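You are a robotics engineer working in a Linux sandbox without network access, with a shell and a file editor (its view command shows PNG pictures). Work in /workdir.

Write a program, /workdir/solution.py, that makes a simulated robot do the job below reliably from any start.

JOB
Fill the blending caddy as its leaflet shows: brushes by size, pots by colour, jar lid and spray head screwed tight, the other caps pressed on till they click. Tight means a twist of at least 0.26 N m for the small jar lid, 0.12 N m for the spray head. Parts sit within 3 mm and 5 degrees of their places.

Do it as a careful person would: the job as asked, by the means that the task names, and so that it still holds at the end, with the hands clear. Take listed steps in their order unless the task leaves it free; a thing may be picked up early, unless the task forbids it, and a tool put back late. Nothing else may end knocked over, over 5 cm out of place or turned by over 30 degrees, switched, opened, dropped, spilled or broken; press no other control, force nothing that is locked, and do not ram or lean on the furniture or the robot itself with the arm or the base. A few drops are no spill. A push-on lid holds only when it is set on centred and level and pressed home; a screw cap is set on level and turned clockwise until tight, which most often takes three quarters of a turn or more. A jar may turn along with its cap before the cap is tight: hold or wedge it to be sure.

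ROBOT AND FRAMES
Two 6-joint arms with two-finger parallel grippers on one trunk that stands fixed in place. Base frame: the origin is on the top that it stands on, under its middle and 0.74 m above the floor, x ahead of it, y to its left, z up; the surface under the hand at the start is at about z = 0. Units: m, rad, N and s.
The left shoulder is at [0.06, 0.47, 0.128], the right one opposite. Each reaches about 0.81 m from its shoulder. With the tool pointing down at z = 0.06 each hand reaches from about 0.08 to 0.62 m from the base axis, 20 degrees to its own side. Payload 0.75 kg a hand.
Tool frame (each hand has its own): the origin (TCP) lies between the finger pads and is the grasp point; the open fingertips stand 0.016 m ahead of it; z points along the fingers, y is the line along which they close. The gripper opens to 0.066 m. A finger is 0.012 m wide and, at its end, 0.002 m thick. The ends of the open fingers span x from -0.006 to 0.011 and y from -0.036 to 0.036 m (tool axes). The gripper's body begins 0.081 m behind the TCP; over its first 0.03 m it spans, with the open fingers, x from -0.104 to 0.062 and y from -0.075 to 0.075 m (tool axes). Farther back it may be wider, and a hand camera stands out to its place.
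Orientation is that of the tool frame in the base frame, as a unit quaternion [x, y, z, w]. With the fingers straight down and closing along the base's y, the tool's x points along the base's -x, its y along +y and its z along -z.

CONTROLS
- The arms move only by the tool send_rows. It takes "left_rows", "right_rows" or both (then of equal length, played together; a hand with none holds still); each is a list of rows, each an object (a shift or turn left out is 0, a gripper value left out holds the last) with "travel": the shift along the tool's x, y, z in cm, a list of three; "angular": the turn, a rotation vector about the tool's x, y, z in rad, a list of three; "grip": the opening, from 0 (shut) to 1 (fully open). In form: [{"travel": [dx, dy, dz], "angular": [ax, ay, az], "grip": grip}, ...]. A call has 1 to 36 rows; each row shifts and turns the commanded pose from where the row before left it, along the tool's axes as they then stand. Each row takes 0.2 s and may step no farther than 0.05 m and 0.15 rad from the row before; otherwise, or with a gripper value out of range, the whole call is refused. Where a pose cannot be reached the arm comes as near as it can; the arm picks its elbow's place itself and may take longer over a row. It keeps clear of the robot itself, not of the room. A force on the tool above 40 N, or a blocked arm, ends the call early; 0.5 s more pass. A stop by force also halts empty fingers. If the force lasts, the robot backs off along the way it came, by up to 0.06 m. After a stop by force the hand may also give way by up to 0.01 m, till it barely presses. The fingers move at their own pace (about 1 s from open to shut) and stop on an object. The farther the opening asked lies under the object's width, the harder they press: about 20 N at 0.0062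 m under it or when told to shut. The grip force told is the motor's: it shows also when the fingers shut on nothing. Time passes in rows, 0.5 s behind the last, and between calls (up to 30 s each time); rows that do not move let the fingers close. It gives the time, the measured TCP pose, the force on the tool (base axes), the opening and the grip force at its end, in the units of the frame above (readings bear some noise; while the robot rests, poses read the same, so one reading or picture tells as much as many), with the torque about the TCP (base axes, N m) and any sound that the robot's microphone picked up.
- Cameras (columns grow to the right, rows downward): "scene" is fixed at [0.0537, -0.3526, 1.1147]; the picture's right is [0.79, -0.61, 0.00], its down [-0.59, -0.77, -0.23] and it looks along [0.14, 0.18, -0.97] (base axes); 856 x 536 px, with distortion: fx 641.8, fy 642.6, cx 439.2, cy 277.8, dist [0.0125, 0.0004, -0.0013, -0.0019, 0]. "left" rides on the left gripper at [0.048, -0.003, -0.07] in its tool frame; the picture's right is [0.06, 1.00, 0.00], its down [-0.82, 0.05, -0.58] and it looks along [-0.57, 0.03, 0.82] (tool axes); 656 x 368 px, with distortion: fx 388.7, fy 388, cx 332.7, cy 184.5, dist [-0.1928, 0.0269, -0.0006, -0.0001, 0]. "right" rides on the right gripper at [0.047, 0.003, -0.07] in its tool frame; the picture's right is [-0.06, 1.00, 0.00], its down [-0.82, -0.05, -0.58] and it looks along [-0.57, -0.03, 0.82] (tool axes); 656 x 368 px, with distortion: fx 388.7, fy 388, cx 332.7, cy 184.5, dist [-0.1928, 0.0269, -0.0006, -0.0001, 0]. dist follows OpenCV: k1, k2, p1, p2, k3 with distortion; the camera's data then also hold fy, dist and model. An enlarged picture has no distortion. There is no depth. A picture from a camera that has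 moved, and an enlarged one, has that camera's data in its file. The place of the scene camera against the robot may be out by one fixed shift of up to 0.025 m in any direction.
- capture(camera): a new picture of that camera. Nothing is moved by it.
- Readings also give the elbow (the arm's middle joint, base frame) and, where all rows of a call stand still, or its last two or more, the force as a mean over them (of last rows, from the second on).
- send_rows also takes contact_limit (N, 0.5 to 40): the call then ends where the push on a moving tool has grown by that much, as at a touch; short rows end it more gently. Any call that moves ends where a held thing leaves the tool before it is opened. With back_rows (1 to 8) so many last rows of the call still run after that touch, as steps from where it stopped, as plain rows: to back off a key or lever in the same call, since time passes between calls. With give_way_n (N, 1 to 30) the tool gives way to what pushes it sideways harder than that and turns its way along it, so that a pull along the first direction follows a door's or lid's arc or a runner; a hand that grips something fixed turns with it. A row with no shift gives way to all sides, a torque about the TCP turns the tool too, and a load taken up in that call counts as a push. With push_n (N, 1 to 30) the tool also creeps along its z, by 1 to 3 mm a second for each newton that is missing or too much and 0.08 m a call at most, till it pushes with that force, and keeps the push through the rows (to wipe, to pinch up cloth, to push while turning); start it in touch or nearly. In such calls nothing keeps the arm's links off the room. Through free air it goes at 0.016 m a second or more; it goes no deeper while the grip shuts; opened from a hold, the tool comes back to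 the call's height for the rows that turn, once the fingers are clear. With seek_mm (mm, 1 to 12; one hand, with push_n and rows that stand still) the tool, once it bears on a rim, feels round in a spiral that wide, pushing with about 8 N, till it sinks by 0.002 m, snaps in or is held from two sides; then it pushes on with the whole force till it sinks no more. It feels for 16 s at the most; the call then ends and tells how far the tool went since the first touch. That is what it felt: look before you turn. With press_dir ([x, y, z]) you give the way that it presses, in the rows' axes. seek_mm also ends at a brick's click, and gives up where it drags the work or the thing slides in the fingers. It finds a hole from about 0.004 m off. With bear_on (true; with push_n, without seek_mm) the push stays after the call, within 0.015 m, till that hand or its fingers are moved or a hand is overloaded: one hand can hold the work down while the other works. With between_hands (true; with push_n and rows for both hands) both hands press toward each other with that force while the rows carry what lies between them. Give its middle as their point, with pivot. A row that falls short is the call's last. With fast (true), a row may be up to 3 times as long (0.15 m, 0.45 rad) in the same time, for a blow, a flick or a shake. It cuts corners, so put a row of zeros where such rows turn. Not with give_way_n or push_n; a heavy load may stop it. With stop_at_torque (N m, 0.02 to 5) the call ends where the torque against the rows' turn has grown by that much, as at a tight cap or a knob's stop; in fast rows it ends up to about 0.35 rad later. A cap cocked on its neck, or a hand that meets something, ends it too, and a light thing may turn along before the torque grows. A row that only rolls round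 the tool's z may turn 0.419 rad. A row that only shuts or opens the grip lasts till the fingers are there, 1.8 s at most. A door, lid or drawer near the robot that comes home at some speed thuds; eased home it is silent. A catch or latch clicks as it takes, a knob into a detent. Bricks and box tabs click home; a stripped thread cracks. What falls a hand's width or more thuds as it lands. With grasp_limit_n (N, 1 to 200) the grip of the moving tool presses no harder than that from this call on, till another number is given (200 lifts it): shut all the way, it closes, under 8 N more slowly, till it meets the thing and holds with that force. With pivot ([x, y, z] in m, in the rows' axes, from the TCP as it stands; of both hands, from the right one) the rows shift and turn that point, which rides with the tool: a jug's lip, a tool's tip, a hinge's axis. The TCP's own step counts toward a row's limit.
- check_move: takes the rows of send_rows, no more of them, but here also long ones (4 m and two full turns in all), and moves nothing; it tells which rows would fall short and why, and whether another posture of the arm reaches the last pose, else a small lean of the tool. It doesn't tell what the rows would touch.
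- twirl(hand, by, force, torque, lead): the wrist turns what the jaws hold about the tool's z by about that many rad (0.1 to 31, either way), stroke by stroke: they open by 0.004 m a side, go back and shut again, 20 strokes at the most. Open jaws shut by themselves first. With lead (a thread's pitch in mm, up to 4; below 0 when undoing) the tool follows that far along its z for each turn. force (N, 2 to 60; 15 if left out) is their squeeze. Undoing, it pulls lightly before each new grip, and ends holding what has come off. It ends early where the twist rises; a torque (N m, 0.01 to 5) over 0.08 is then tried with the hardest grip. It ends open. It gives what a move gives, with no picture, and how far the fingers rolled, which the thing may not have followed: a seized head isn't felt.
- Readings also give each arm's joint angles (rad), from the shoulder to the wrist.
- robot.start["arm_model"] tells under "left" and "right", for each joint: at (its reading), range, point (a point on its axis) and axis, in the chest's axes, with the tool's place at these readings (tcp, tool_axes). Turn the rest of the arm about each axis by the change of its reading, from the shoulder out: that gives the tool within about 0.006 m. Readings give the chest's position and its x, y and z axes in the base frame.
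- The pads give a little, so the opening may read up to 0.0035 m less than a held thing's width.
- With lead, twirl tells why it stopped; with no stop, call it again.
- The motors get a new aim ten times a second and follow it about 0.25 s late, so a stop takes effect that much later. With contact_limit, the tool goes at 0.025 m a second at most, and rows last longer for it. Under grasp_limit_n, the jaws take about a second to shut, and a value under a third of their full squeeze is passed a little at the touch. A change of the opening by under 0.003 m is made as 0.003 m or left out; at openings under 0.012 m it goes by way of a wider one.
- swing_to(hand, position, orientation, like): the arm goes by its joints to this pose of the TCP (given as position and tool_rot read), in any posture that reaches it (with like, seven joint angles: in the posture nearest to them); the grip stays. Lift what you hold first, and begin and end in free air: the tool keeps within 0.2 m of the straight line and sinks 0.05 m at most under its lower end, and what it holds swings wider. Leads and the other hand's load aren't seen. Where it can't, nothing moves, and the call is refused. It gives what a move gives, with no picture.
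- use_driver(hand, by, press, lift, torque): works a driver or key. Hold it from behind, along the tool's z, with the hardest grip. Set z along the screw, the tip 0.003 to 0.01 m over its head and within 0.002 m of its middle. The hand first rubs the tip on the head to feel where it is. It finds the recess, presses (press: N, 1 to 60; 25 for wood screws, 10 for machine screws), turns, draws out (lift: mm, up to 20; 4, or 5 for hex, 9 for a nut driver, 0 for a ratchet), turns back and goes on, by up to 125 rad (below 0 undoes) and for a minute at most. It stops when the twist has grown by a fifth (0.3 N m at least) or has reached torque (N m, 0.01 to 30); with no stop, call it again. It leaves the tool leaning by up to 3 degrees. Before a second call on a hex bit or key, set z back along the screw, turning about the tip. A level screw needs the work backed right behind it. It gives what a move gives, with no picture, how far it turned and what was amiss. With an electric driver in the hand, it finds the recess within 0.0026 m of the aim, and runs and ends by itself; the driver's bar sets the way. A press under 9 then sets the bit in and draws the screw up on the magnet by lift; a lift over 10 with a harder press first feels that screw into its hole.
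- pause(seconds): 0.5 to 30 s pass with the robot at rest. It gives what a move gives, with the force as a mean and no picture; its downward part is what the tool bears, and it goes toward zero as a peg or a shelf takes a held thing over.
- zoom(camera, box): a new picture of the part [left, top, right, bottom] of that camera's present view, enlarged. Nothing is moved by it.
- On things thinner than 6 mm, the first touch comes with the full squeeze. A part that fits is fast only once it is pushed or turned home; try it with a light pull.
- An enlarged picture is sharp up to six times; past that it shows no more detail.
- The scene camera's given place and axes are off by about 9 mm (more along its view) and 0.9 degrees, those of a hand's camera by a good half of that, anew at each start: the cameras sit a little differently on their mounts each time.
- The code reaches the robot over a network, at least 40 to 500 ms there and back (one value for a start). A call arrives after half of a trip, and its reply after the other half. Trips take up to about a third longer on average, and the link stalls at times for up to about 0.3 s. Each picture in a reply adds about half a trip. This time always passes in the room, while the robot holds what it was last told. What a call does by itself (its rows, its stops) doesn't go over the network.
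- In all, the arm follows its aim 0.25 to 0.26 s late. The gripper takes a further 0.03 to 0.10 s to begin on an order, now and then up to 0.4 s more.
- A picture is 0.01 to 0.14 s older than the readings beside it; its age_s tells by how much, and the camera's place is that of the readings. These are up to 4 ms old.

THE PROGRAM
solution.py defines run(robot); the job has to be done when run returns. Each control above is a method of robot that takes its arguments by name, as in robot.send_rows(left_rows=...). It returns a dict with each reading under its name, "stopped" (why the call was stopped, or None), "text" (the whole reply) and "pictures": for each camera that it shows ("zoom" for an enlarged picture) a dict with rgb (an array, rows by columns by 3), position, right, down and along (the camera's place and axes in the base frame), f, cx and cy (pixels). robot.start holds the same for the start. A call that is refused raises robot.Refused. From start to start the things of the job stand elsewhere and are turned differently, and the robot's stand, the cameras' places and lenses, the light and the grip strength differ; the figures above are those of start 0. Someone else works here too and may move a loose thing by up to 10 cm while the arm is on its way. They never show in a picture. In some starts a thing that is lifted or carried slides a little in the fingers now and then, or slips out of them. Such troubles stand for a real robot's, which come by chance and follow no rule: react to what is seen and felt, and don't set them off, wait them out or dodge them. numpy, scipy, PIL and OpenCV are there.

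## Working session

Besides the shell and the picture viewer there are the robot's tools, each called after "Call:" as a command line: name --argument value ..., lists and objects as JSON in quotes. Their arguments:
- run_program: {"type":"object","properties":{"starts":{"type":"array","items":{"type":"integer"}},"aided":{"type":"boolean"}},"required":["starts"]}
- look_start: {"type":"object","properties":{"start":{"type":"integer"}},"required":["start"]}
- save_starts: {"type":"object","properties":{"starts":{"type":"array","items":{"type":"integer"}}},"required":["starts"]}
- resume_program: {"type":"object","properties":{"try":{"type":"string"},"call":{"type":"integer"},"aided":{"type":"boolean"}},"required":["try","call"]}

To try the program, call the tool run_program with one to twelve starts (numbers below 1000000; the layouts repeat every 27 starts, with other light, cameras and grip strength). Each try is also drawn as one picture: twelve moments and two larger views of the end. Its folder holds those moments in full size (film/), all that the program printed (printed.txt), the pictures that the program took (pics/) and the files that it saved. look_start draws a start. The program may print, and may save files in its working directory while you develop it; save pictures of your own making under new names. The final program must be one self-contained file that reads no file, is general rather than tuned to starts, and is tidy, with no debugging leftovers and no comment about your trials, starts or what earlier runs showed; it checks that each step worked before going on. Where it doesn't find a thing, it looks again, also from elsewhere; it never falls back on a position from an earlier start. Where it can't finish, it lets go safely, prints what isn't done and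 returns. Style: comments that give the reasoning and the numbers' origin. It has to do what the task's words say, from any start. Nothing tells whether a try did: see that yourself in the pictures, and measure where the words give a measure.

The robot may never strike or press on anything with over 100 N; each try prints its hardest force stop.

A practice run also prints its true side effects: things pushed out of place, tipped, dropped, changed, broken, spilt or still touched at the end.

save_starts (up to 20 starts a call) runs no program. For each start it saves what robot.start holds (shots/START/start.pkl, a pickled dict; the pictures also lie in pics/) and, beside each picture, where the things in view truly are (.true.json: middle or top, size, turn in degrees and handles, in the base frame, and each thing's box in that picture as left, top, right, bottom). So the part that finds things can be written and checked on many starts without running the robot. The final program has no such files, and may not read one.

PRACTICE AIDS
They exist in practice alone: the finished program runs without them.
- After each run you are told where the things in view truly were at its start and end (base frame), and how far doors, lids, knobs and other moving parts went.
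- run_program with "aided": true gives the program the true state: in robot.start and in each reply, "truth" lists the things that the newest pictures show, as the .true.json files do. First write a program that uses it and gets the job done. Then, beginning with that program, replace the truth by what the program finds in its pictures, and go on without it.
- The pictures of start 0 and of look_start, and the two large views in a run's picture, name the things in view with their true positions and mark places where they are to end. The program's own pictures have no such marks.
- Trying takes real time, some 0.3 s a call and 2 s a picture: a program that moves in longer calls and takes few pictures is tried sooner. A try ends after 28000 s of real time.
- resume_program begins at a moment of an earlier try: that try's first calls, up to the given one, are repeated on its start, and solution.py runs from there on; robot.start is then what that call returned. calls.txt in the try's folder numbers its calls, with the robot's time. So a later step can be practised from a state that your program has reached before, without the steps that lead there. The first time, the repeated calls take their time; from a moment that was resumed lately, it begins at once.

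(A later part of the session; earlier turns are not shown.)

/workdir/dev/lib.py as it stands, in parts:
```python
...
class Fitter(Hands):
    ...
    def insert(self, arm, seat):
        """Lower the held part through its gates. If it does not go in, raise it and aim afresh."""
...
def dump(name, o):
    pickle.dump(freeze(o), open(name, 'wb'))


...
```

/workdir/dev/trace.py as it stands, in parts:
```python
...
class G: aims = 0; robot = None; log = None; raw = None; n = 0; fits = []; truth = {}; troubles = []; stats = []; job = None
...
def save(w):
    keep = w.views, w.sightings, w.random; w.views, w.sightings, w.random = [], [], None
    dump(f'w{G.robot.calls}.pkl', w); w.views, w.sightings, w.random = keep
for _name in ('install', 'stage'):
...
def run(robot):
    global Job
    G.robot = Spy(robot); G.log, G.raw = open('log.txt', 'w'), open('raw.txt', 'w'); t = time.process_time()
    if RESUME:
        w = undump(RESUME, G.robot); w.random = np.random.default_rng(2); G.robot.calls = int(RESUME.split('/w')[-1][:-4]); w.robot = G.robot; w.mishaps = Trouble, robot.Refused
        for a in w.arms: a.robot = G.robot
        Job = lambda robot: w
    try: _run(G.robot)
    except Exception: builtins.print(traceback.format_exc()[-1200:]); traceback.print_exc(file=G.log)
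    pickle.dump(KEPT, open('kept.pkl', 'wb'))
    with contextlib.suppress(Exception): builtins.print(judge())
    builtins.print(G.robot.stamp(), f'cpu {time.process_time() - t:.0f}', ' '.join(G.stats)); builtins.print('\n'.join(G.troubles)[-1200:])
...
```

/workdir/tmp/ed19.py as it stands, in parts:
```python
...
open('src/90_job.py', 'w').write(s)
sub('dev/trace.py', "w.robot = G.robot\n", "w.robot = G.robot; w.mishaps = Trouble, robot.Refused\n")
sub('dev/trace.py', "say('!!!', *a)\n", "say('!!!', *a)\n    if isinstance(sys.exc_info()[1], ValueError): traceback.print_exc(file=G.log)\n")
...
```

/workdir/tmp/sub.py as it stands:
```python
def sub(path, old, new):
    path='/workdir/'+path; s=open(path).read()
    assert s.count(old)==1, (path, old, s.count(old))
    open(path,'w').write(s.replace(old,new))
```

```bash
cd /workdir; cat src/70_cell.py; cat dev/harness.py | head -60
```

```text
# ------------------------------------------------------------------------------------------------
# The workplace: both arms, what is known about the table, and ways to look at it
# ------------------------------------------------------------------------------------------------

DOWN = turn(1, np.pi)    # fingers down, closing along y, the camera on the side of the shoulder
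SWING = 18 * DEG         # how far the long bridge has to be free to swing, should it slip in the fingers


class Workplace:
    def __init__(self, robot):
        self.robot = robot
        self.mishaps = Trouble, robot.Refused, ValueError    # the last if a fit or a plan had nothing to work on
        self.left, self.right = self.arms = Arm(robot, 'left'), Arm(robot, 'right')
        self.caddy = None
        self.jostled = False    # whether the caddy may have been moved since it was last seen
        self.wall = -0.615      # y of the wall on the right, at its nearest until it has been seen
        self.back_wall = 0.68   # and x of the wall ahead
        # The two leaflets, as near as they may stand until they have been seen.
        self.leaflets = list(shift([[0.46, -0.26, 0], [0.46, -0.6, 0], [0.52, 0.46, 0]]) @ turn(1, LEAFLET.LEAN))
        self.parts = leaflet_parts()
        self.block = Part('block', BLOCK)
        self.stocked = False    # whether the arms are calibrated and the things on the table found
        self.clutter = None     # points on whatever else lies on the table
        self.views = []         # the survey pictures
        self.sightings = []
        self.random = np.random.default_rng(0)

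    def other(self, arm):
        return self.left if arm is self.right else self.right

    def furniture(self):
        """The fixed things in the arms' way: the walls with the towel rail, and the robot's mast and
        arm bases. Those are 15 to 20 mm larger than they look, since the robot stops that far from itself."""
        world = np.eye(4)
        solids = [box(world, [-1, -1.5, -1], [1.5, self.wall, 1]), box(world, [self.back_wall, -1.5, -1], [1.5, 1.5, 1]),
                  rod([0.005, self.wall + 0.07, 0.366], [-0.5, self.wall + 0.07, 0.366], 0.01),
                  rod([0, 0, 0], [0, 0, 0.08], 0.07), rod([0, 0, 0.03], [-0.15, 0, 0.55], 0.045),
                  rod([-0.11, 0, 0.56], [-0.11, 0, 0.78], 0.09)]
        for arm in self.arms:
            solids += [box(arm.shoulder, [-0.2, -0.125, -0.128], [0, 0.125, -0.045]),
                       Solid(arm.shoulder @ shift(-0.087 * Z), [0.119, 0.119, 0.042], True),
                       Solid(arm.shoulder, [0.085, 0.085, 0.065], True)]
        return solids + [solid.at(pose) for pose in self.leaflets for solid in LEAFLET.bulk]

    def things(self, *without):
        """The caddy and the parts that stand or lie somewhere."""
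        solids = [solid.at(self.caddy) for solid in CADDY.bulk] if CADDY not in without else []
        return solids + [solid for part in (self.block, *self.parts.values()) if part not in without for solid in part.solids()]

    def obstacles(self, arm, *without):
        solids = self.furniture() + arm_solids(self.other(arm))
        if not self.stocked:
            # Until the parts are found, the whole table counts as covered up to the tallest of them.
            return solids + [box(np.eye(4), [-0.1, -0.8, 0], [0.7, 0.8, 0.115])]
        return solids + self.things(*without)

    def laden_space(self, part, hold, grasp, pose):
        """The room for an arm with a part in its hand. What is open at the top has to stay upright."""
        swings = about(PAD, turn(1, [-SWING, 0, SWING] if part.shape is BRIDGE else [0]))
        cargo = np.vstack([solid.at(swung @ grasp).balls() for solid in part.shape.bulk for swung in swings])
        upright = part.shape in (*VESSELS, BRIDGE) and pose[2, 2] > 0.9
        return Space(hold.arm, self.obstacles(hold.arm, part), hold.width, cargo, grasp[:3, 2] if upright else None)

    def space(self, arm, opening=0):
        """The room for an arm as it is, or with its fingers opened farther."""
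        if arm.held is None:
            return Space(arm, self.obstacles(arm), max(arm.opening, opening))
        return self.laden_space(arm.held, arm.hold, arm.grasp, arm.tool @ arm.grasp)

    def seat_of(self, part):
        return self.caddy @ part.seat

    def move_caddy(self, pose):
        for part in self.parts.values():
            if part.seated and part.pose is not None:
                part.pose = pose @ inverse(self.caddy) @ part.pose
        self.caddy = pose

    @contextlib.contextmanager
    def imagined(self, poses=(), parked=None):
        """For planning: some parts elsewhere, or an arm out of the way."""
        poses = dict(poses)
        before = {part: part.pose for part in poses}, parked and parked.readings
        for part, pose in poses.items():
            part.pose = pose
        if parked:
            parked.readings = self.parking(parked) - parked.offsets
        try:
            yield
        finally:
            for part, pose in before[0].items():
                part.pose = pose
            if parked:
                parked.readings = before[1]

    def go(self, arm, angles, opening=None):
        """Take an arm through free air to a posture."""
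        margin = 0.012 if self.stocked else 0.025
        arm.follow(*self.space(arm, opening or 0).route(arm.angles, angles, margin), opening=opening)

    def parking(self, arm):
        """Out of the other arm's way, in front of its own shoulder."""
        return arm.angles_for(shift([0.34, 0.48 if arm is self.left else -0.46, 0.34]) @ DOWN)

    def park(self, arm):
        if span(arm.angles, self.parking(arm)) > 0.05:
            self.go(arm, self.parking(arm))

    def picture(self, arm):
        return View(self.robot.capture(camera=arm.name)['pictures'][arm.name], arm)

    def close_up(self, view, point, radius):
        """An enlarged picture of what lies round a point near the middle of the last view."""
        pixel, depth = view.pixels(point)
        corners = np.clip(pixel + np.outer([-1, 1], view.focal * radius / depth), 0, view.size)
        return View(self.robot.zoom(camera=view.arm.name, box=corners.ravel().tolist())['pictures']['zoom'], view.arm)

    def viewpoints(self, arm, targets, distances, tilts):
        """Random free postures that aim the arm's camera at one of some points, from within a range
        of distances and of tilts from plumb (deg)."""
        distance, tilt, side, roll = self.random.uniform([distances[0], tilts[0], 0, 0],
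                                                         [distances[1], tilts[1], 360, 360], (4000, 4)).T
        cameras = (shift(self.random.choice(targets, len(side))) @ turn(2, side * DEG) @ turn(1, np.pi - tilt * DEG)
                   @ turn(2, roll * DEG) @ shift(-distance[:, None] * Z))
        angles = arm.angles_for(cameras @ inverse(arm.mount))
        with self.imagined(parked=self.other(arm)):
            free = self.space(arm, FULL_OPENING).room(angles) > 0.028
        return angles[free & (arm.ease(angles) > 0.3) & (cameras[:, 0, 3] > 0)]

    def tour(self, arm, postures):
        """Pictures from these postures, the nearest first. Open fingers hide the least."""
        postures = list(postures)
        if postures:
            self.park(self.other(arm))
        while postures:
            try:
                self.go(arm, postures.pop(np.argmin(span(np.array(postures), arm.angles))), FULL_OPENING)
            except Trouble as trouble:
                print(f'A picture is left out: {trouble}.')
            else:
                yield self.picture(arm)

    def outlooks(self, targets, distances, tilts):
        """Viewpoints of both arms: whose they are, the postures, the rays from the targets to the
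        camera, and which targets are in its picture."""
        found = []
        for arm in self.arms:
            postures = self.viewpoints(arm, targets, distances, tilts)
            cameras, arm.lens.pose = arm.tool_at(postures) @ arm.mount, np.eye(4)
            found.append((np.full(len(postures), arm), postures, cameras[:, None, :3, 3] - targets,
                          arm.lens.shows(arm.lens.pixels(moved(inverse(cameras), targets))[0])))
        return (np.concatenate(column) for column in zip(*found))

    def visit(self, arms, postures):
        views = [view for arm in self.arms for view in self.tour(arm, postures[arms == arm])]
        if not views:
            raise Trouble('no camera gets a view')
        return views

    def look_over(self, places, count, distances):
        """Pictures that together show these places as often and as closely as so many can."""
        arms, postures, rays, shown = self.outlooks(places, distances, (0, 45))
        worth = shown * np.minimum(distances[0] * rays[..., 2] / length(rays) ** 2, 0.8)
        need, chosen = np.ones(len(places)), []
        for _ in range(min(count, len(postures))):
            chosen.append(np.argmax(worth @ need))
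            need *= 1 - 0.8 * worth[chosen[-1]]
            worth[span(postures, postures[chosen[-1]]) < 0.06] = 0
        return self.visit(arms[chosen], postures[chosen])

    def look_round(self, parts, count):
        """Pictures that show some standing parts clearly, from sides as unlike each other as can be."""
        points = np.vstack([moved(part.pose, np.outer([0.3, 0.65, 1], part.shape.top * Z)) for part in parts])
        arms, postures, rays, shown = self.outlooks(points, (0.2, 0.32), (30, 70))
        shown &= ~hidden(points, points + rays, self.things(*parts))
        worth, sides, chosen = shown / np.sqrt(length(rays)), unit(rays[..., :2]), []
        for _ in range(min(count, len(postures))):
            chosen.append(worth.sum(1).argmax())
            worth *= 1 - 0.9 * shown[chosen[-1]] * np.sum(sides * sides[chosen[-1]], -1) ** 2
        return self.visit(arms[chosen], postures[chosen])

    def look_down_on(self, point):
        """A picture from about straight over a point, by the arm that gets there most easily."""
        arms, postures, _, _ = self.outlooks(point[None], (0.15, 0.2), (0, 8))
        best = np.argsort([span(posture, arm.angles) - arm.ease(posture) for arm, posture in zip(arms, postures)])[:1]
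        return self.visit(arms[best], postures[best])[0]

    def survey(self):
        """Pictures of the whole table from above, leaving out where the arms and the leaflet stand."""
        places = grid(*(np.arange(low + 0.04, high, 0.04) for low, high in zip(*TABLE)), [0])
        x, y, _ = places.T
        return self.look_over(places[((x > 0.16) | (abs(y) < 0.36)) & ((x < 0.56) | (y > -0.3))], 24, (0.3, 0.42))

    def calibrate(self):
        """Look at the caddy from many postures of each arm, and work out how the readings are off."""
        self.views = self.survey()
        for arm in self.arms:
            # For finding edges, the bright end of the pictures will do as the table's colour.
            arm.white = np.percentile([view.rgb[::8, ::8] for view in self.views if view.arm is arm], 80, (0, 1, 2))
        guesses = sorted(((*search_caddy(view), view) for view in self.views), key=lambda guess: -guess[0])
        for _, self.caddy, view in guesses:
            if self.note(view, 0.036):
                break
        else:
            raise Trouble('the caddy is not in sight')
        others = [other for other in self.views if other is not view]
        for arm, count in ((self.right, 11), (self.left, 7)):
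            for distance, tilt in ((0.3, 48), (0.34, 54), (0.38, 58), (0.46, 66)):    # from as near as the arm gets
                pool = self.viewpoints(arm, self.caddy[None, :3, 3], (0.21, distance), (0, tilt))
                if len(pool) > 2 * count:
                    break
            # Postures as unlike each other as can be.
            chosen = list(pool[np.argsort(span(pool, arm.angles))[:1]])
            while len(chosen) < min(count, len(pool)):
                apart = length((pool[:, None] - np.array(chosen)) * [2, 1.5, 1.5, 1, 1.5, 0.5]).min(1)
                chosen.append(pool[apart.argmax()])
            for view in self.tour(arm, chosen):
                self.views.append(view)
                self.note(view, 0.144 if sum(one.arm is arm for one in self.sightings) < 3 else 0.048)
        for view in others:
            view.place()
            self.note(view, 0.024)
        for view in self.views:
            view.place()
        for arm in self.arms:
            arm.white = table_colour([view for view in self.views if view.arm is arm], self.caddy)

    def note(self, view, slack):
        """Add a picture to the calibration if it shows the caddy, with the camera's aim off by up to slack."""
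        fit = sight_caddy(view, self.caddy, slack)
        if fit is not None:
            self.sightings.append(Sighting(view, fit))
            self.caddy = adjust(self.arms, self.sightings, self.caddy)
        return fit is not None

    def identify(self, relief, parts, bar=0.25):
        """Give some parts the poses at which they match best; no two share a place. It tells which were found."""
        caddy, others = CADDY.bulk[0].at(self.caddy), self.furniture() + self.things(CADDY, *parts)
        off_caddy = relief.beside([caddy], 5 * MM)
        floors = [(0, off_caddy & relief.beside(others, 5 * MM), 16),
                  (CADDY.TOP, ~off_caddy & relief.beside(others, CADDY.TOP + 5 * MM), 4)]
        guesses = {shape: [guess for height, allowed, count in floors
                           for attitudes in [shape.attitudes] + (shape.falls if self.stocked else [])
                           for guess in relief.guesses(shape, shift(height * Z) @ attitudes, allowed, count)]
                   for shape in {part.shape for part in parts}}
        candidates, found = [], []
        for part in parts:
            poses = likeliest(relief.views, part, guesses[part.shape])
            if part.shape is SPRAY_HEAD and self.block.pose is not None:
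                poses.append(self.block.pose @ shift(BLOCK.top * Z))
            if isinstance(part.shape, Brush) and self.parts['bridge'].seated:
                stands = self.seat_of(part) @ Brush.stands
                poses.append(stands[likeness(relief.views, part, stands).argmax()])
            if part.pose is not None:
                poses.append(part.pose)
            candidates += [(*match(relief.views, part, pose, self.things(*parts)), part) for pose in poses]
        for merit, pose, part in sorted(candidates, key=lambda one: -(one[0] or 0)):
            if (merit or 0) > bar and part not in found:
                solids = [solid.at(pose) for solid in part.shape.bulk]
                if not any(overlap(solids, other.solids()) for other in found):
                    part.pose, part.lost = pose, False
                    found.append(part)
        return found

    def take_stock(self):
        """Find the leaflets and all parts in the survey pictures."""
        right, left = find_leaflet(self.views, -0.6, -0.27), find_leaflet(self.views, 0.43, 0.6)
        # The left one is out of the survey's sight if it stands farther left than 0.57 m.
        self.leaflets = (self.leaflets[:2] if right is None else [right]) + [
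            shift([0.52, 0.57, 0]) @ turn(1, LEAFLET.LEAN) if left is None else left]
        # Their lower edges are at least 0.2 m from the wall behind them.
        self.back_wall = max([self.back_wall] + [pose[0, 3] + 0.2 for pose in (right, left) if pose is not None])
        nearest = self.wall
        for again in (False, True):
            if again:    # with the wall known better, the cameras get farther
                self.views += self.survey()
            relief, self.wall = Relief(self.views, *TABLE), TABLE[0][1]
            self.identify(relief, [self.block])
            found = self.identify(relief, list(self.parts.values()))
            brushes = [part for part in found if isinstance(part.shape, Brush)]
            # Their rack stands by the wall, the last one's middle at least 0.035 m from it.
            self.wall = relief.wall(min([nearest] + [spot(part.pose, 0.11 * Z)[1] - 0.035 for part in brushes]))
            if len(brushes) == len(BRUSHES):
                break
        # Little of the rack shows between the brushes, so their own places stand for it.
        rack = [solid.balls()[:, :2] for part in brushes for solid in part.solids()]
        self.clutter = np.vstack([relief.clutter(self.things())] + rack)
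        self.stocked = True
        self.find_mouth(found)

    def review(self, views, low, high, bar):
        """Find the lost parts on a piece of the table. The others there are checked first: they may
        have been moved too, and must not be mistaken for the lost ones."""
        loose = [part for part in self.parts.values() if not part.seated]
        for part in loose:
            if not part.lost and np.all((part.pose[:2, 3] > low) & (part.pose[:2, 3] < high)):
                merit, _ = match(views, part, part.pose, self.things(part))
                part.lost = merit is not None and merit < 0.25
        self.find_mouth(self.identify(Relief(views, low, high), [part for part in loose if part.lost], bar))

    def search(self, part):
        """Look for a part round where it was last, and then all over the table."""
        if part.pose is not None:
            centre = spot(part.pose, part.shape.top / 2 * Z) * [1, 1, 0]
            views = self.look_over(centre + grid(*[np.linspace(-0.11, 0.11, 7)] * 2, [0]), 8, (0.25, 0.38))
            self.review(views, centre[:2] - 0.16, centre[:2] + 0.16, 0.3)
        if part.lost:
            # Another part may have been taken for it, so all are told apart anew.
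            for other in self.parts.values():
                other.lost = not other.seated
            self.review(self.survey(), *TABLE, 0.25)
        if part.lost:
            raise Trouble(f'the {part.name} is nowhere to be seen')

    def fit_caddy(self, views, pose):
        """The caddy near a pose, with what stands in it."""
        carry = pose @ inverse(self.caddy)
        blockers = [solid.at(carry) if part.seated else solid for part in self.parts.values() for solid in part.solids()]
        return Fit(views, CADDY, pose, [1e-4, 1e-4, 0.02, 3 * MM, 3 * MM, 0.4 * MM], (10, 6, 4, 3, 2), blockers)

    def find_caddy(self):
        """Look whether the caddy is still where it was, and else within 0.15 m and 40 degrees of that."""
        centre = self.caddy[:3, 3] * [1, 1, 0]
        views = self.look_over(centre + grid(*[np.linspace(-0.15, 0.15, 7)] * 2, [0]), 5, (0.28, 0.4))
        fits = [self.fit_caddy(views, self.caddy)]
        if fits[0].share < 0.6:
            relief = Relief(views, centre[:2] - 0.33, centre[:2] + 0.33)
            attitudes = turn(2, heading(self.caddy[:3, 0]) + np.arange(-40, 41, 1.5) * DEG)
            guesses = relief.guesses(CADDY, attitudes, length(relief.plan.cells - centre[:2]) < 0.15, 3)
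            fits += [self.fit_caddy(views, pose) for _, pose in guesses]
        best = max(fits, key=lambda fit: fit.share)
        if best.share < 0.35:
            raise Trouble('the caddy is not in sight')
        self.move_caddy(best.pose)
        self.jostled = False

    def find_mouth(self, found):
        """The overcap looks the same both ways round from the side; seen along it, its mouth is dark."""
        part = self.parts['overcap']
        if part not in found:
            return
        middle = spot(part.pose, part.shape.top / 2 * Z)[None]
        arms, postures, rays, _ = self.outlooks(middle, (0.15, 0.3), (25, 55))
        rays = rays[:, 0]
        clear = ~hidden(middle + 0.01 * circle(4)[:, None], middle + rays, self.things(part)).any(0)
        best = np.argsort(-abs(unit(rays) @ part.pose[:3, 2]) - clear)[:1]
        poses = part.pose @ part.shape.doubles
        with contextlib.suppress(Trouble):
            part.pose = poses[likeness(self.visit(arms[best], postures[best]), part, poses).argmax()]


# ---- development harness (not part of the final program) ----
import pickle, time, traceback, os, zlib
np.set_printoptions(precision=4, suppress=True, linewidth=180)


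class Spy:
    def __init__(self, robot, calls=0):
        self.robot, self.calls, self.start, self.Refused = robot, calls, robot.start, robot.Refused
        self.t0, self.spent, self.now, self.last, self.pics = time.time(), 0, 0, robot.start, 0

    def __getattr__(self, name):
        def call(**kw):
            self.calls += 1
            t = time.time()
            r = getattr(self.robot, name)(**kw)
            self.spent += time.time() - t
            self.now = r.get('time', self.now); self.last = r
            self.pics += name in ('capture', 'zoom')
            return r
        return call

    def stamp(self):
        return f'[c{self.calls} p{self.pics} sim {self.now:.0f} real {time.time() - self.t0:.0f} wait {self.spent:.0f}]'


SHAPES = {**BRUSHES, 'cjar': CAPPED[JAR_LID], 'cbottle': CAPPED[SPRAY_HEAD]}
LOGN = [0]; FITS = []
def overlay(v, shape, pose, im=None, col=(0, 255, 0)):
    if im is None: im = (np.clip(v.smooth(.5) / 215, 0, 1) ** .75 * 255).astype(np.uint8)
    e = shape.edges(spot(inverse(pose), v.eye)); px, _, vis = e.seen_from(v, pose)
    for p in px[vis]: cv2.circle(im, tuple(np.rint(p * 8).astype(int)), 6, col, -1, cv2.LINE_AA, 3)
    return im
_fit_init = Fit.__init__
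def _fit(self, views, *a, **k):
    _fit_init(self, views, *a, **k); self.views = views
Fit.__init__ = _fit


def freeze(o, memo=None):
    """Plain-data copy of the program's objects."""
    memo = {} if memo is None else memo
    if id(o) in memo: return memo[id(o)][0]
    if isinstance(o, Spy): return {'__class': 'robot'}
    if type(o).__module__ == Spy.__module__:
        for k, v in list(globals().items()) + [(('SHAPES', k), v) for k, v in globals().get('SHAPES', {}).items()]:
            if v is o: return {'__class': 'global', 'name': k}
        d = {'__class': type(o).__name__}; memo[id(o)] = d, o
        for k, v in vars(o).items():
            if k == 'fingers': continue
            d[k] = {'__class': 'png', 'data': cv2.imencode('.png', v)[1].tobytes()} if k == 'rgb' else freeze(v, memo)
        return d
    if isinstance(o, dict): return {k: freeze(v, memo) for k, v in o.items()}
    if isinstance(o, (list, tuple)): return type(o)(freeze(v, memo) for v in o)
    return o


def thaw(d, robot=None, memo=None, top=True):
    memo = {} if memo is None else memo
    def go(d):
        if id(d) in memo: return memo[id(d)]
```

```bash
cd /workdir; cat src/80_hands.py
```

```text
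# ------------------------------------------------------------------------------------------------
# Choosing how to hold a part and where to put it meanwhile
# ------------------------------------------------------------------------------------------------

BACK_OFF = 55 * MM          # from here the hand camera shows a part whole, between the open fingers
LIFT = 35 * MM              # how far a part is raised over what it stood on or in, before it travels
GAPS = 7 * MM, 4 * MM, 2.5 * MM    # between each open finger and the part: as a rule, and in tight places
EASY = 4                    # the merit of an access with some 5 mm of room, well within reach


class Hold:
    """How an arm holds a part: the tool's pose in the part's frame (while planning, a stack of
    them), the width between the pads, and how far the fingers open for it."""

    def __init__(self, arm, pose, width, gap, cost=0):
        self.arm, self.pose, self.width, self.gap, self.cost = arm, pose, width, gap, cost
        self.opening = min(width + 2 * gap, FULL_OPENING)

    def at(self, pose):
        return Hold(self.arm, pose, self.width, self.gap)


class Move:
    """A hold that suits both ends of a part's way, with the merit of each and the arm's ease at the goal."""

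    def __init__(self, hold, take, leave, ease):
        self.hold, self.take, self.leave, self.ease = hold, take, leave, ease


def with_stroke(merit):
    """The merit of each spin for a screw cap, which needs room to be turned from there."""
    stroke = sum(np.cumprod([np.roll(merit > 0, way * step, -1) for step in (1, 2, 3, 4)], 0).sum(0) for way in (-1, 1))
    return np.where((merit > 0) & (stroke > 1), merit + 0.4 * stroke, -9)


class Planner(Workplace):

    def over_seat(self, part, pose):
        return length((pose - self.seat_of(part))[:2, 3]) < 6 * MM and pose[2, 2] > 0.99

    def lift_for(self, part, pose):
        """The way up that a part has to go from a pose: along its axis out of its seat, or out of the block."""
        off = (pose - self.seat_of(part))[:3, 3]
        lift = LIFT + part.shape.reach * np.sin(SWING) * (part.shape is BRIDGE)
        if length(off[:2]) < 0.025 and pose[2, 2] > 0.9:
            return (lift + max(part.gates[0] - off[2], -0.015)) * pose[:3, 2]
        return (lift - part.shape.bottom * max(pose[2, 2], 0)) * Z

    def later(self, part):
        """Where the parts before this one will be when its turn has come."""
        earlier = itertools.takewhile(lambda other: other is not part, self.parts.values())
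        return {other: self.seat_of(other) for other in earlier if not other.seated}

    def access(self, part, hold, pose):
        """How good it is to take or leave a part at a pose (under 0: impossible), for each of its
        spins, and the postures there: backed off along the fingers, at the part, and raised."""
        arm, lift = hold.arm, self.lift_for(part, pose)
        tools = pose @ turn(2, part.shape.spins) @ hold.pose[..., None, :, :]
        stations = np.stack([tools @ shift(-BACK_OFF * Z), tools @ shift(-BACK_OFF / 2 * Z), tools,
                             shift(lift / 2) @ tools, shift(lift) @ tools], -3)
        angles = arm.angles_for(stations)
        angles[~(abs(np.diff(angles, axis=-2)).max((-2, -1)) < 0.45)] = np.nan
        with self.imagined(parked=self.other(arm)):
            space = Space(arm, self.obstacles(arm, part), hold.opening)
        room = space.room(angles[..., 2, :], floor=False)
        room[room > MM] = space.room(angles[room > MM], floor=False).min(-1)
        lean = np.arccos(np.clip(-tools[..., 2, 2], -1, 1))
        off_centre = length(spot(hold.pose, PAD)[..., None, :2])
        merit = (2 + np.minimum(room / 0.012, 1) + np.minimum(room / 0.004, 1) + arm.ease(angles).min(-1)
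                 - 0.5 * lean ** 2 - off_centre / 0.08 - hold.cost)
        return np.where(room > MM, merit, -9), angles[..., ::2, :]

    def takes(self, part, seating=False):
        """The holds in which a part can be taken from where it is, each with its access. Only a
        shape's first kind of hold is firm enough for seating it."""
        shape, found = part.shape, []
        for kinds in (shape.holds[:1 if seating else None], shape.rescues):
            for arm, (poses, width) in itertools.product(self.arms, kinds):
                for rank, gap in enumerate(GAPS):
                    hold = Hold(arm, poses, width, gap, 0.6 * (poses is not shape.holds[0][0]) + 0.4 * rank)
                    merit, angles = self.access(part, hold, part.pose)
                    usable = merit.max(1) > 0
                    if usable.any():
                        hold.pose = poses[usable]
                        found.append((hold, merit[usable], angles[usable]))
                    if merit.max() > EASY:
                        break
            if found:
                break
        return found

    def best_take(self, part):
        return max([merit.max() for _, merit, _ in self.takes(part)], default=0)

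    def plan(self, part, takes, goal):
        """The best move of a part to a goal in one of these holds, or None."""
        ranked = []
        for hold, take, here in takes:
            arm = hold.arm
            leave, there = self.access(part, hold, goal)
            worth = with_stroke(leave) if part.vessel and self.over_seat(part, goal) else leave
            # A hold is worth more if the camera sees the part's lower end in it and looks down, though
            # not right along a vessel, since it could not tell how that tilts.
            arm.lens.pose, cameras = arm.mount, hold.pose @ arm.mount
            rows = arm.lens.pixels(spot(inverse(hold.pose), part.shape.bottom * Z))[0][:, 1]
            sight = 1.5 * (abs(rows / arm.lens.size[1] - 0.5) < 0.45) - 0.5 * cameras[:, 2, 2]
            if part.shape in (*VESSELS, JAR_LID):
                take = take * np.where(length(cameras[:, None, :2, 3]) < 0.04, 0.8, 1)
            merit = (take[:, :, None] + worth[:, None] + sight[:, None, None] - 0.3 * span(here[:, :, None, 0], arm.angles)
                     - 0.8 * span(here[:, :, None, 2], there[:, None, :, 2]))
            merit = np.where((take[:, :, None] > 0) & (worth[:, None] > 0), merit, 0)
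            for which, first, second in zip(*np.unravel_index(np.argsort(-merit, None)[:3], merit.shape)):
                if merit[which, first, second] > 0:
                    move = Move(hold.at(turn(2, part.shape.spins[first]) @ hold.pose[which]), take[which, first],
                                leave[which, second], arm.ease(there[which, second, 1]))
                    ranked.append((merit[which, first, second], move, here[which, first, 2], there[which, second, 2]))
        for _, move, start, end in sorted(ranked, key=lambda one: -one[0])[:4]:
            arm = move.hold.arm
            with self.imagined(parked=self.other(arm)), contextlib.suppress(Trouble):
                self.laden_space(part, move.hold, inverse(move.hold.pose), part.pose).route(start, end)
                return move
        return None

    def stopovers(self, part, near):
        """The poses at free places on the table, the most promising place first: within easy reach
        of the right arm, which the caddy is nearer to, and of the arm that is near."""
        with self.imagined(self.later(part)):
            solids = self.furniture() + self.things(part)
        solids += self.things(part)
        places = grid(np.arange(0.04, 0.56, 0.01), np.arange(-0.5, 0.2, 0.01), [0])
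        free = np.min([solid.distance(places + 0.01 * Z) for solid in solids]
                      + [cKDTree(self.clutter).query(places[:, :2])[0] - 0.01], 0) - part.shape.radius
        tall = np.min([solid.distance(places + 0.15 * Z) for solid in solids], 0)
        right, other = (length(places - arm.shoulder[:3, 3]) for arm in (self.right, near))
        merit = (np.minimum(free, 0.05) + 0.3 * np.minimum(tall, 0.16) - 0.2 * np.maximum(right - 0.5, 0)
                 - 0.2 * np.maximum(other - 0.52, 0) - np.maximum(0.27 - right, 0))
        merit[free < 0.012 - 0.7 * part.shape.bottom] = -9
        for _ in range(10):
            best = merit.argmax()
            if merit[best] > -9:
                merit[length(places - places[best]) < 0.04] = -9
                yield shift(places[best]) @ part.shape.rests

    def plan_relay(self, part):
        """A move to a pose from which a part can be taken to its seat when its turn has come, and that pose."""
        takes, found = self.takes(part), []
        if not takes:
            raise Trouble(f'neither hand can get at the {part.name}')
        near = max(takes, key=lambda take: take[1].max())[0].arm
        # A brush's stopover is its own socket, in which it is then turned.
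        places = [self.seat_of(part) @ yaws(15, 180)[1:]] if isinstance(part.shape, Brush) else self.stopovers(part, near)
        for count, stops in enumerate(places):
            for stop in stops:
                move = self.plan(part, takes, stop)
                if move is None:
                    continue
                with self.imagined({**self.later(part), part: stop}):
                    onward = self.plan(part, self.takes(part, True), self.seat_of(part))
                if onward is not None:
                    lacking = np.maximum([min(EASY, move.take) - move.leave, EASY - onward.take, 0.5 - onward.ease], 0).sum()
                    found.append((lacking, move, stop))
                    if not lacking:
                        return move, stop
            if found and count >= 2:
                break
        if not found:
            raise Trouble(f'there is no way to bring the {part.name} within reach')
        return min(found, key=lambda one: one[0])[1:]


# ------------------------------------------------------------------------------------------------
# Taking a part and putting it down
# ------------------------------------------------------------------------------------------------

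RESTING = 2.5 * MM      # in free air the hand lags by 2.2 mm at most; at this lag it presses with some 4 N
STRAYING = 6.5 * MM     # on the first short steps after a long move it misses by 5.5 mm at most
DEEPEST = -9 * MM       # lower than this under its goal, the fingers would meet what the part should


def pinched(grasp, hold):
    """The fingers push a part to their middle and square to them; it can only slide and swing."""
    slip = untwist(shift(-PAD) @ grasp @ hold @ shift(PAD)) * [0, 1, 0, 1, 0, 1]
    return shift(PAD) @ twist(slip) @ shift(-PAD) @ inverse(hold)


def swung(before, after):
    """Whether two grasps differ so much that room for the hand in one doesn't mean room in the other."""
    return angle_between(before[:3, 2], after[:3, 2]) > 6 * DEG


class Hands(Planner):

    def sight_part(self, view, part):
        """Measure a part afresh. It rests on something, so its height and tilt are nearly known."""
        shape = part.shape
        frame, spread = resting_freedom(shape, part.pose)
        slides = np.arange(-12, 13, 1.5) * MM
        yaws = [0] if part.pose[2, 2] > 0.99 and shape is not BRIDGE else slides[::2] / shape.reach
        fit = fit_around([view], shape, part.pose, frame, grid([0], [0], yaws, slides, slides, [0]), spread,
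                         self.things(part))
        if merit_of(fit, [view], part, 0.9) < part.bar:
            raise Trouble(f'the {part.name} is not where it was')
        return fit.pose

    def face(self, part, hold, pose):
        """Stop the open fingers short of a part, and measure it from there."""
        arm = hold.arm
        self.park(self.other(arm))
        self.go(arm, arm.angles_for(pose @ hold.pose @ shift(-BACK_OFF * Z)), hold.opening)
        part.pose, arm.hold = self.sight_part(self.picture(arm), part), hold

    def close_in(self, arm, tool):
        """Put the open fingers round a part, with it midway between them."""
        arm.follow(arm.line(tool @ shift(-0.03 * Z), tool @ shift(-9 * MM * Z)), speed=0.7)
        for back in (6, 3, 0, 0, 0, 0):
            arm.guide(tool @ shift(-back * MM * Z))
            miss = spot(inverse(tool), arm.tool[:3, 3]) + back * MM * Z
            if length(miss) > STRAYING:
                raise Trouble(f'the fingers of the {arm.name} hand have run into something')
            if not back and length(miss * [1, 2, 1]) < 1.4 * MM:
                break

    def take(self, part, hold):
        """Look at a part from close by, and shut the fingers on it."""
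        arm = hold.arm
        if len(part.shape.spins) > 2:
            # A round part has no front, so its y may as well be the line that the fingers close along.
            spin = turn(2, heading(hold.pose[:3, 1]) - np.pi / 2)
            part.pose, hold = part.pose @ spin, hold.at(inverse(spin) @ hold.pose)
        self.face(part, hold, part.pose)
        self.close_in(arm, part.pose @ hold.pose)
        arm.grip(0, 12 if hold.width < 6 * MM else 200)    # under a full squeeze a thin tube would read as nothing
        if not arm.holds_its_width():
            raise Trouble(f'the fingers closed to {arm.opening / MM:.0f} mm on the {part.name}')
        arm.held, arm.grasp = part, pinched(inverse(arm.tool) @ part.pose, hold.pose)
        arm.first_grasp, arm.origin, part.pose = arm.grasp, part.pose, None
        return arm

    def lift(self, arm):
        """Raise the held part straight up, and the last 20 mm of the way to where it has most room."""
        lift = self.lift_for(arm.held, arm.tool @ arm.grasp)
        ends = shift(lift + 0.012 * np.vstack([0 * Z, circle(8)])) @ arm.tool
        best = np.minimum(self.space(arm).room(arm.angles_for(ends)), 0.008).argmax()
        arm.follow(arm.line(shift(lift - 0.02 * unit(lift)) @ arm.tool, ends[best]), speed=0.6)

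    def sight_held(self, arm, view):
        """Measure how a part sits in the fingers. It may have slid or swung, but not toward a finger.
        It tells the share of its edges that were found."""
        shape = arm.held.shape
        if shape is OVERCAP:
            shape = Squeezed(shape, min((arm.opening + 0.5 * MM) / arm.hold.width, 1))
        slides, swings = np.arange(-9, 10, 1.5) * MM, np.arange(-24, 25, 2) * (1.8 if shape is BRIDGE else 1) * DEG
        fit = fit_around([view], shape, view.tool @ arm.first_grasp, view.tool @ shift(PAD),
                         grid([0], swings, [0], slides, [0], slides),
                         np.r_[np.minimum([0.015, 0.025, 0.015], MM / arm.held.shape.reach), MM, 0.4 * MM, MM])
        arm.grasp = inverse(view.tool) @ fit.pose
        return fit.share

    def sight_caddy(self, view, bar):
        """The caddy as seen from where the hand is, which also takes out what calibration left.
        A picture that shows little of it is good for this place only."""
        fit = Fit([view], CADDY, self.caddy, [1e-4, 1e-4, 0.004, 1.2 * MM, 1.2 * MM, 0.4 * MM], (6, 4, 3, 2),
                  self.things(CADDY) + view.arm.cargo(), shift(view.tool[:3, 3] * [1, 1, 0]))
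        if len(fit.hits) > 30 and fit.share < bar:
            raise Trouble('the caddy is not where it was')
        if fit.count > 35:
            self.move_caddy(fit.pose)
        return fit.pose if fit.count > 15 else self.caddy

    def tool_for(self, arm, goal):
        """The tool pose, nearest to the present one, at which the held part is at the goal."""
        shape, now = arm.held.shape, arm.tool @ arm.grasp
        if len(shape.spins) > 2:
            goal = shift(goal[:3, 3] - now[:3, 3]) @ about(now[:3, 3], swing(now[:3, 2], goal[:3, 2])) @ now
        else:
            goals = goal @ turn(2, shape.spins)
            goal = goals[np.argmax(goals[:, :3, 0] @ now[:3, 0])]
        return goal @ inverse(arm.grasp)

    def carry(self, arm, goal):
        """Bring the held part over its goal. If it turns out to have swung in the fingers, the hand
        has to go elsewhere for that."""
        for _ in range(3):
            merit, angles = self.access(arm.held, arm.hold.at(inverse(arm.grasp)), goal)
            if merit.max() < 0 and not swung(arm.first_grasp, arm.grasp):
                merit, angles = self.access(arm.held, arm.hold, goal)
            if merit.max() < 0:
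                raise Trouble(f'the {arm.held.name} cannot be put down as it is held')
            worth = np.maximum(merit, with_stroke(merit)) if arm.held.vessel else merit
            self.go(arm, angles[np.argmax(np.where(merit > 0, worth - 0.8 * span(angles[:, 2], arm.angles), -99)), 2])
            planned = arm.grasp
            self.sight_held(arm, self.picture(arm))
            if not swung(planned, arm.grasp):
                return
        raise Trouble(f'the {arm.held.name} keeps swinging in the fingers')

    def descend(self, arm, tool, touch):
        """Lower the held part in short steps till it rests on something, which it may from the height
        touch on. It tells how high over its goal it has stayed; at DEEPEST it has met nothing."""
        start = min(arm.tool[2, 3] - tool[2, 3], touch + 8 * MM)
        way = arm.line(shift(start * Z) @ tool)
        if span(way[0], way[-1]) > 6 * MM:
            arm.follow(way, speed=0.5, free=False)
        height, lag = start, 0
        while height > DEEPEST - RESTING:
            height -= MM if height < touch and lag > RESTING / 2 else 2 * MM
            lag = arm.guide(shift(height * Z) @ tool, touching=height < touch)
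            if lag > (RESTING if height < touch else STRAYING):
                arm.guide(shift((height + lag) * Z) @ tool, touching=True)
                return height + lag
        return DEEPEST

    def back_off(self, arm):
        """Open the fingers and draw them back, as far as there is room."""
        arm.grip(arm.hold.opening)
        arm.hold = None
        tools = arm.tool @ shift(-np.linspace(0, BACK_OFF, 12)[:, None] * Z)
        room = self.space(arm).room(arm.angles_for(tools), floor=False)
        count = np.cumprod(room > np.clip(room[0], -0.02, 0) - 3 * MM).sum()
        if count > 1:
            arm.follow(arm.line(tools[count - 1]), speed=0.7)

    def release(self, arm, pose):
        arm.held.pose, arm.held = pose, None
        self.back_off(arm)

    def put_down(self, arm, stop):
        self.carry(arm, stop)
        if self.descend(arm, self.tool_for(arm, stop), 4 * MM) > 8 * MM:
            self.clutter = np.vstack([self.clutter, stop[:2, 3]])
            raise Trouble(f'something is in the way under the {arm.held.name}')
        self.release(arm, stop)

    def set_aside(self, arm, skip):
        """Put the held part on the table, leaving out some places, or else back where it came from."""
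        part, hold = arm.held, arm.hold.at(inverse(arm.grasp))
        stops = (stop for stops in self.stopovers(part, arm) for stop in stops if self.access(part, hold, stop)[0].max() > 0)
        self.put_down(arm, next(itertools.islice(stops, skip, None), arm.origin))

    def let_down(self, arm):
        """The last resort: lower the held part where it is till it rests on something, and let go."""
        lowest = min(solid.low[2] for solid in arm.cargo())
        self.descend(arm, shift(-lowest * Z) @ arm.tool, lowest + MM)
        self.release(arm, arm.tool @ arm.grasp)

    def relay(self, part, move, stop):
        arm = self.take(part, move.hold)
        self.lift(arm)
        self.put_down(arm, stop)

    def fetch(self, part):
        """Take a part in a hold that it can be seated in, by way of a stopover if need be. With the
        arm nearly stretched, its aim scatters too much for the caddy's holes."""
        move = self.plan(part, self.takes(part, True), self.seat_of(part))
        if move is None or move.ease < 0.5 and len(part.shape.rests):
            try:
                relay = self.plan_relay(part)
            except Trouble:
                if move is None:
                    raise
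            else:
                self.relay(part, *relay)
                move = self.plan(part, self.takes(part, True), self.seat_of(part))
        if move is None:
            raise Trouble(f'the {part.name} cannot be brought to its place')
        return self.take(part, move.hold)
```

```bash
cd /workdir; python3 - <<'E'
import sys; sys.path.insert(0,'tmp')
from sub import sub
sub('dev/trace.py', """    keep = w.views, w.sightings, w.random; w.views, w.sightings, w.random = [], [], None
    dump(f'w{G.robot.calls}.pkl', w); w.views, w.sightings, w.random = keep""", """    keep = w.views, w.sightings, w.random, w.mishaps; w.views, w.sightings, w.random, w.mishaps = [], [], None, None
    dump(f'w{G.robot.calls}.pkl', w); w.views, w.sightings, w.random, w.mishaps = keep""")
sub('dev/trace.py', "w.mishaps = Trouble, robot.Refused\n", "w.mishaps = Trouble, robot.Refused, ValueError\n")
E
cat src/60_find.py; sed -n 1,75p src/30_view.py
```

```text
# ------------------------------------------------------------------------------------------------
# Finding things in the survey pictures
# ------------------------------------------------------------------------------------------------

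TABLE = (-0.1, -0.8), (0.7, 0.38)    # the part of the table that the hands can reach


def table_colour(views, caddy):
    """The colour of the bare table to one camera. As it may be overexposed, it is worked out from the
    wood between the caddy's rows of holes, which is darker."""
    points = moved(caddy, grid(np.linspace(-0.13, 0.13, 27), [-0.034, 0.045], [CADDY.TOP]))
    logs = np.log(np.vstack([sample(view.rgb, pixels)[view.shows(pixels)]
                             for view in views for pixels in [view.pixels(points)[0]]]) + 1.0)
    darker = logs[logs.max(1) <= max(np.log(CLIPPED), np.percentile(logs.max(1), 5))]
    hue = np.median(darker - darker.mean(1, keepdims=True), 0)
    return np.exp(hue + np.median((logs - hue).max(1)) - WOOD)


def edge_directions(image, seen, blur=0.8):
    """The direction across edges as cosine and sine of twice its angle, scaled to 1 for any clear edge."""
    logs = cv2.GaussianBlur(np.log(image + 20), (0, 0), blur)
    gx, gy = (cv2.Sobel(logs, cv2.CV_32F, dx, 1 - dx) / 8 for dx in (0, 1))
    seen = cv2.erode(seen.astype(np.float32), np.ones((7, 7), np.uint8))
    xx, yy, xy = (gx * gx).mean(2), (gy * gy).mean(2), (gx * gy).mean(2)
    # A soft shadow changes as fast all round; an edge stands out from what is beside it.
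    power = xx + yy + 1e-9
    scale = 2 * seen * np.maximum(1 - cv2.GaussianBlur(power, (0, 0), 2.5) / power, 0) / (power + 0.012 ** 2)
    return (xx - yy) * scale, 2 * xy * scale, seen


def ring_scores(directions, radius, width):
    """At each cell, the share of a circle round it that lies on an edge, and the share in sight."""
    offsets = np.arange(-int(radius + 2 * width + 1), int(radius + 2 * width + 1) + 1)
    x, y = np.meshgrid(offsets, offsets, indexing='ij')
    ring = np.exp(-0.5 * ((np.hypot(x, y) - radius) / width) ** 2)
    ring, angle = ring / ring.sum(), 2 * np.arctan2(y, x)
    cosine, sine, seen = (cv2.filter2D(layer, -1, ring * factor, borderType=cv2.BORDER_CONSTANT)
                          for layer, factor in zip(directions, (np.cos(angle), np.sin(angle), 1)))
    return cosine + sine, seen


def search_caddy(view):
    """The pose on the table at which the caddy's twelve holes match a picture best, and the match."""
    plan = Plan(*TABLE, 2 * MM)
    directions = edge_directions(*plan.redraw(view, CADDY.TOP))
    holes = np.array(list(CADDY.HOLES.values()))
    rings = {radius: np.pad(ring_scores(directions, radius / plan.step, 1.2)[0], 80) for radius in set(holes[:, 2])}
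    best = 0, np.eye(4)
    for yaw in np.arange(0, 360, 2) * DEG:
        cells = np.rint(moved(turn(2, yaw), holes) / plan.step).astype(int) + 80
        score = sum(rings[radius][i:i + plan.shape[0], j:j + plan.shape[1]]
                    for (i, j, _), radius in zip(cells, holes[:, 2]))
        cell = np.unravel_index(score.argmax(), plan.shape)
        if score[cell] > best[0]:
            best = score[cell], shift([*plan.cells[cell], 0]) @ turn(2, yaw)
    return best


def sight_caddy(view, pose, slack):
    """The caddy's pose as one picture shows it, if the camera's aim is off by up to slack (rad)."""
    steps = np.arange(-slack, slack + 1e-6, 0.012)
    tries = view.pose @ twist(grid(steps, steps, [-slack / 3, 0, slack / 3], [0], [0], [0])) @ inverse(view.pose) @ pose
    pose = tries[score_poses(view, CADDY.outline, tries, 3).argmax()]
    fit = Fit([view], CADDY, pose, np.r_[[0.1] * 3, [0.03] * 3], (10, 7, 5, 3, 2, 1.5))
    return fit if fit.count > 90 and fit.share > 0.6 else None


class Sighting:
    """The caddy's pose in the frame of a camera, with weights that say how sure each direction is."""

    def __init__(self, view, fit):
        self.arm, self.readings = view.arm, view.readings
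        self.mount = inverse(view.arm.stated_tool(view.readings)) @ view.stated
        self.caddy = inverse(view.pose) @ fit.pose
        carry = untwist(self.caddy @ twist(np.eye(6) * 1e-6) @ inverse(self.caddy)).T / 1e-6
        # The arm repeats a posture to about 0.5 mrad and 0.15 mm.
        covariance = carry @ fit.covariance @ carry.T + np.diag(np.r_[[5e-4] * 3, [1.5e-4] * 3] ** 2)
        self.weights = np.linalg.cholesky(np.linalg.inv(covariance)).T


def adjust(arms, sightings, caddy):
    """Calibrate the arms so that all sightings show the caddy at one place, flat on the table."""
    count = len(Arm.SPREAD)
    stacks = [[np.array([getattr(one, name) for one in sightings if one.arm is arm])
               for name in ('readings', 'mount', 'caddy', 'weights')] for arm in arms]

    def misses(values):
        pose = caddy @ twist(np.r_[0, 0, values[:3], 0])
        found = []
        for arm, errors, (readings, mounts, seen, weights) in zip(arms, values[3:].reshape(-1, count), stacks):
            arm.calibrate(errors)
            found.append(errors / Arm.SPREAD)
            if len(readings):
                cameras = arm.tool_at(arm.true_angles(readings)) @ mounts @ arm.mount_error
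                found.append((weights @ untwist(inverse(cameras) @ pose @ inverse(seen))[..., None]).ravel())
        return np.concatenate(found)

    values = np.concatenate([np.zeros(3)] + [arm.errors for arm in arms])
    for loss in ('linear', 'soft_l1'):
        values = least_squares(misses, values, x_scale=0.01, loss=loss, f_scale=2, max_nfev=15).x
    misses(values)    # which leaves the arms with the values found
    return caddy @ twist(np.r_[0, 0, values[:3], 0])


# ------------------------------------------------------------------------------------------------
# Pictures, and fitting the edges of a known shape to them
# ------------------------------------------------------------------------------------------------

def stated_camera(picture):
    pose = shift(picture['position'])
    left, _, right = np.linalg.svd(np.array([picture['right'], picture['down'], picture['along']]).T)
    pose[:3, :3] = left @ right
    return pose


def finger_section(z, opening):
    """The x range and the inner and outer y of a finger, a wedge, at this z of the tool frame."""
    back = 0.016 - z
    return (-0.004 - 0.213 * back, 0.009 + 0.373 * back,
            opening / 2, opening / 2 + np.minimum(0.002 + 0.386 * back, 0.024))


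class Lens:
    """What a camera shows from a pose."""

    def __init__(self, picture):
        self.size = np.array(picture['rgb'].shape[1::-1])
        self.focal = np.array([picture['f'], picture.get('fy', picture['f'])])
        self.centre = np.array([picture['cx'], picture['cy']])
        self.dist = picture.get('dist', [0] * 5)
        self.pose = stated_camera(picture)

    @property
    def eye(self):
        return self.pose[:3, 3]

    def pixels(self, points):
        """Pixel and depth of points of the world. Far outside the picture the lens model is capped."""
        local = (points - self.eye) @ self.pose[:3, :3]
        depth = local[..., 2]
        x, y = (local[..., axis] / np.maximum(depth, 1e-4) for axis in (0, 1))
        k1, k2, p1, p2, _ = self.dist
        r2 = np.minimum(x * x + y * y, 2.2)
        gain = 1 + k1 * r2 + k2 * r2 * r2
        skew = 2 * np.clip(p1 * y + p2 * x, -0.01, 0.01)
        bent = np.stack([x * (gain + skew) + p2 * r2, y * (gain + skew) + p1 * r2], -1)
        return np.clip(self.centre + self.focal * bent, -2e4, 2e4), depth

    def on_level(self, pixels, height):
        """The points at a height that these pixels show."""
        matrix = np.array([[self.focal[0], 0, self.centre[0]], [0, self.focal[1], self.centre[1]], [0, 0, 1]])
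        flat = cv2.undistortPointsIter(np.array(pixels, float).reshape(-1, 1, 2), matrix, np.array(self.dist, float),
                                       None, None, (cv2.TERM_CRITERIA_COUNT, 30, 0))[:, 0]
        rays = np.c_[flat, np.ones(len(flat))] @ self.pose[:3, :3].T
        return self.eye + rays * ((height - self.eye[2]) / rays[:, 2:])


class View(Lens):
    """A picture of a hand camera, with the true place of the camera."""

    def __init__(self, picture, arm):
        super().__init__(picture)
        self.rgb = np.ascontiguousarray(picture['rgb'][..., :3])
        self.stated = self.pose
        self.arm, self.readings, self.opening = arm, arm.readings, arm.opening
        self.place()

    def place(self):
        """Work out the camera's true pose from the arm's present calibration."""
        arm = self.arm
        self.pose = (arm.tool_at(arm.true_angles(self.readings)) @ inverse(arm.stated_tool(self.readings))
                     @ self.stated @ arm.mount_error)
        self.tool = self.pose @ inverse(arm.mount)
        self.fingers = np.zeros(self.rgb.shape[:2], np.uint8)
        # Each finger in slices, its outer face narrower than its inner one, and the slide behind it.
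        slices = [[[x, y, z + MM] for y, top in ((inner - 0.6 * MM + 0.06 * (0.016 - z), high), (outer, 0.0124 - 0.21 * z))
                   for x in (low - MM, top + MM)]
                  for z in np.linspace(0.016, -0.056, 7) for low, high, inner, outer in [finger_section(z, self.opening)]]
        bodies = [np.vstack(pair) for pair in zip(slices, slices[1:])]
```

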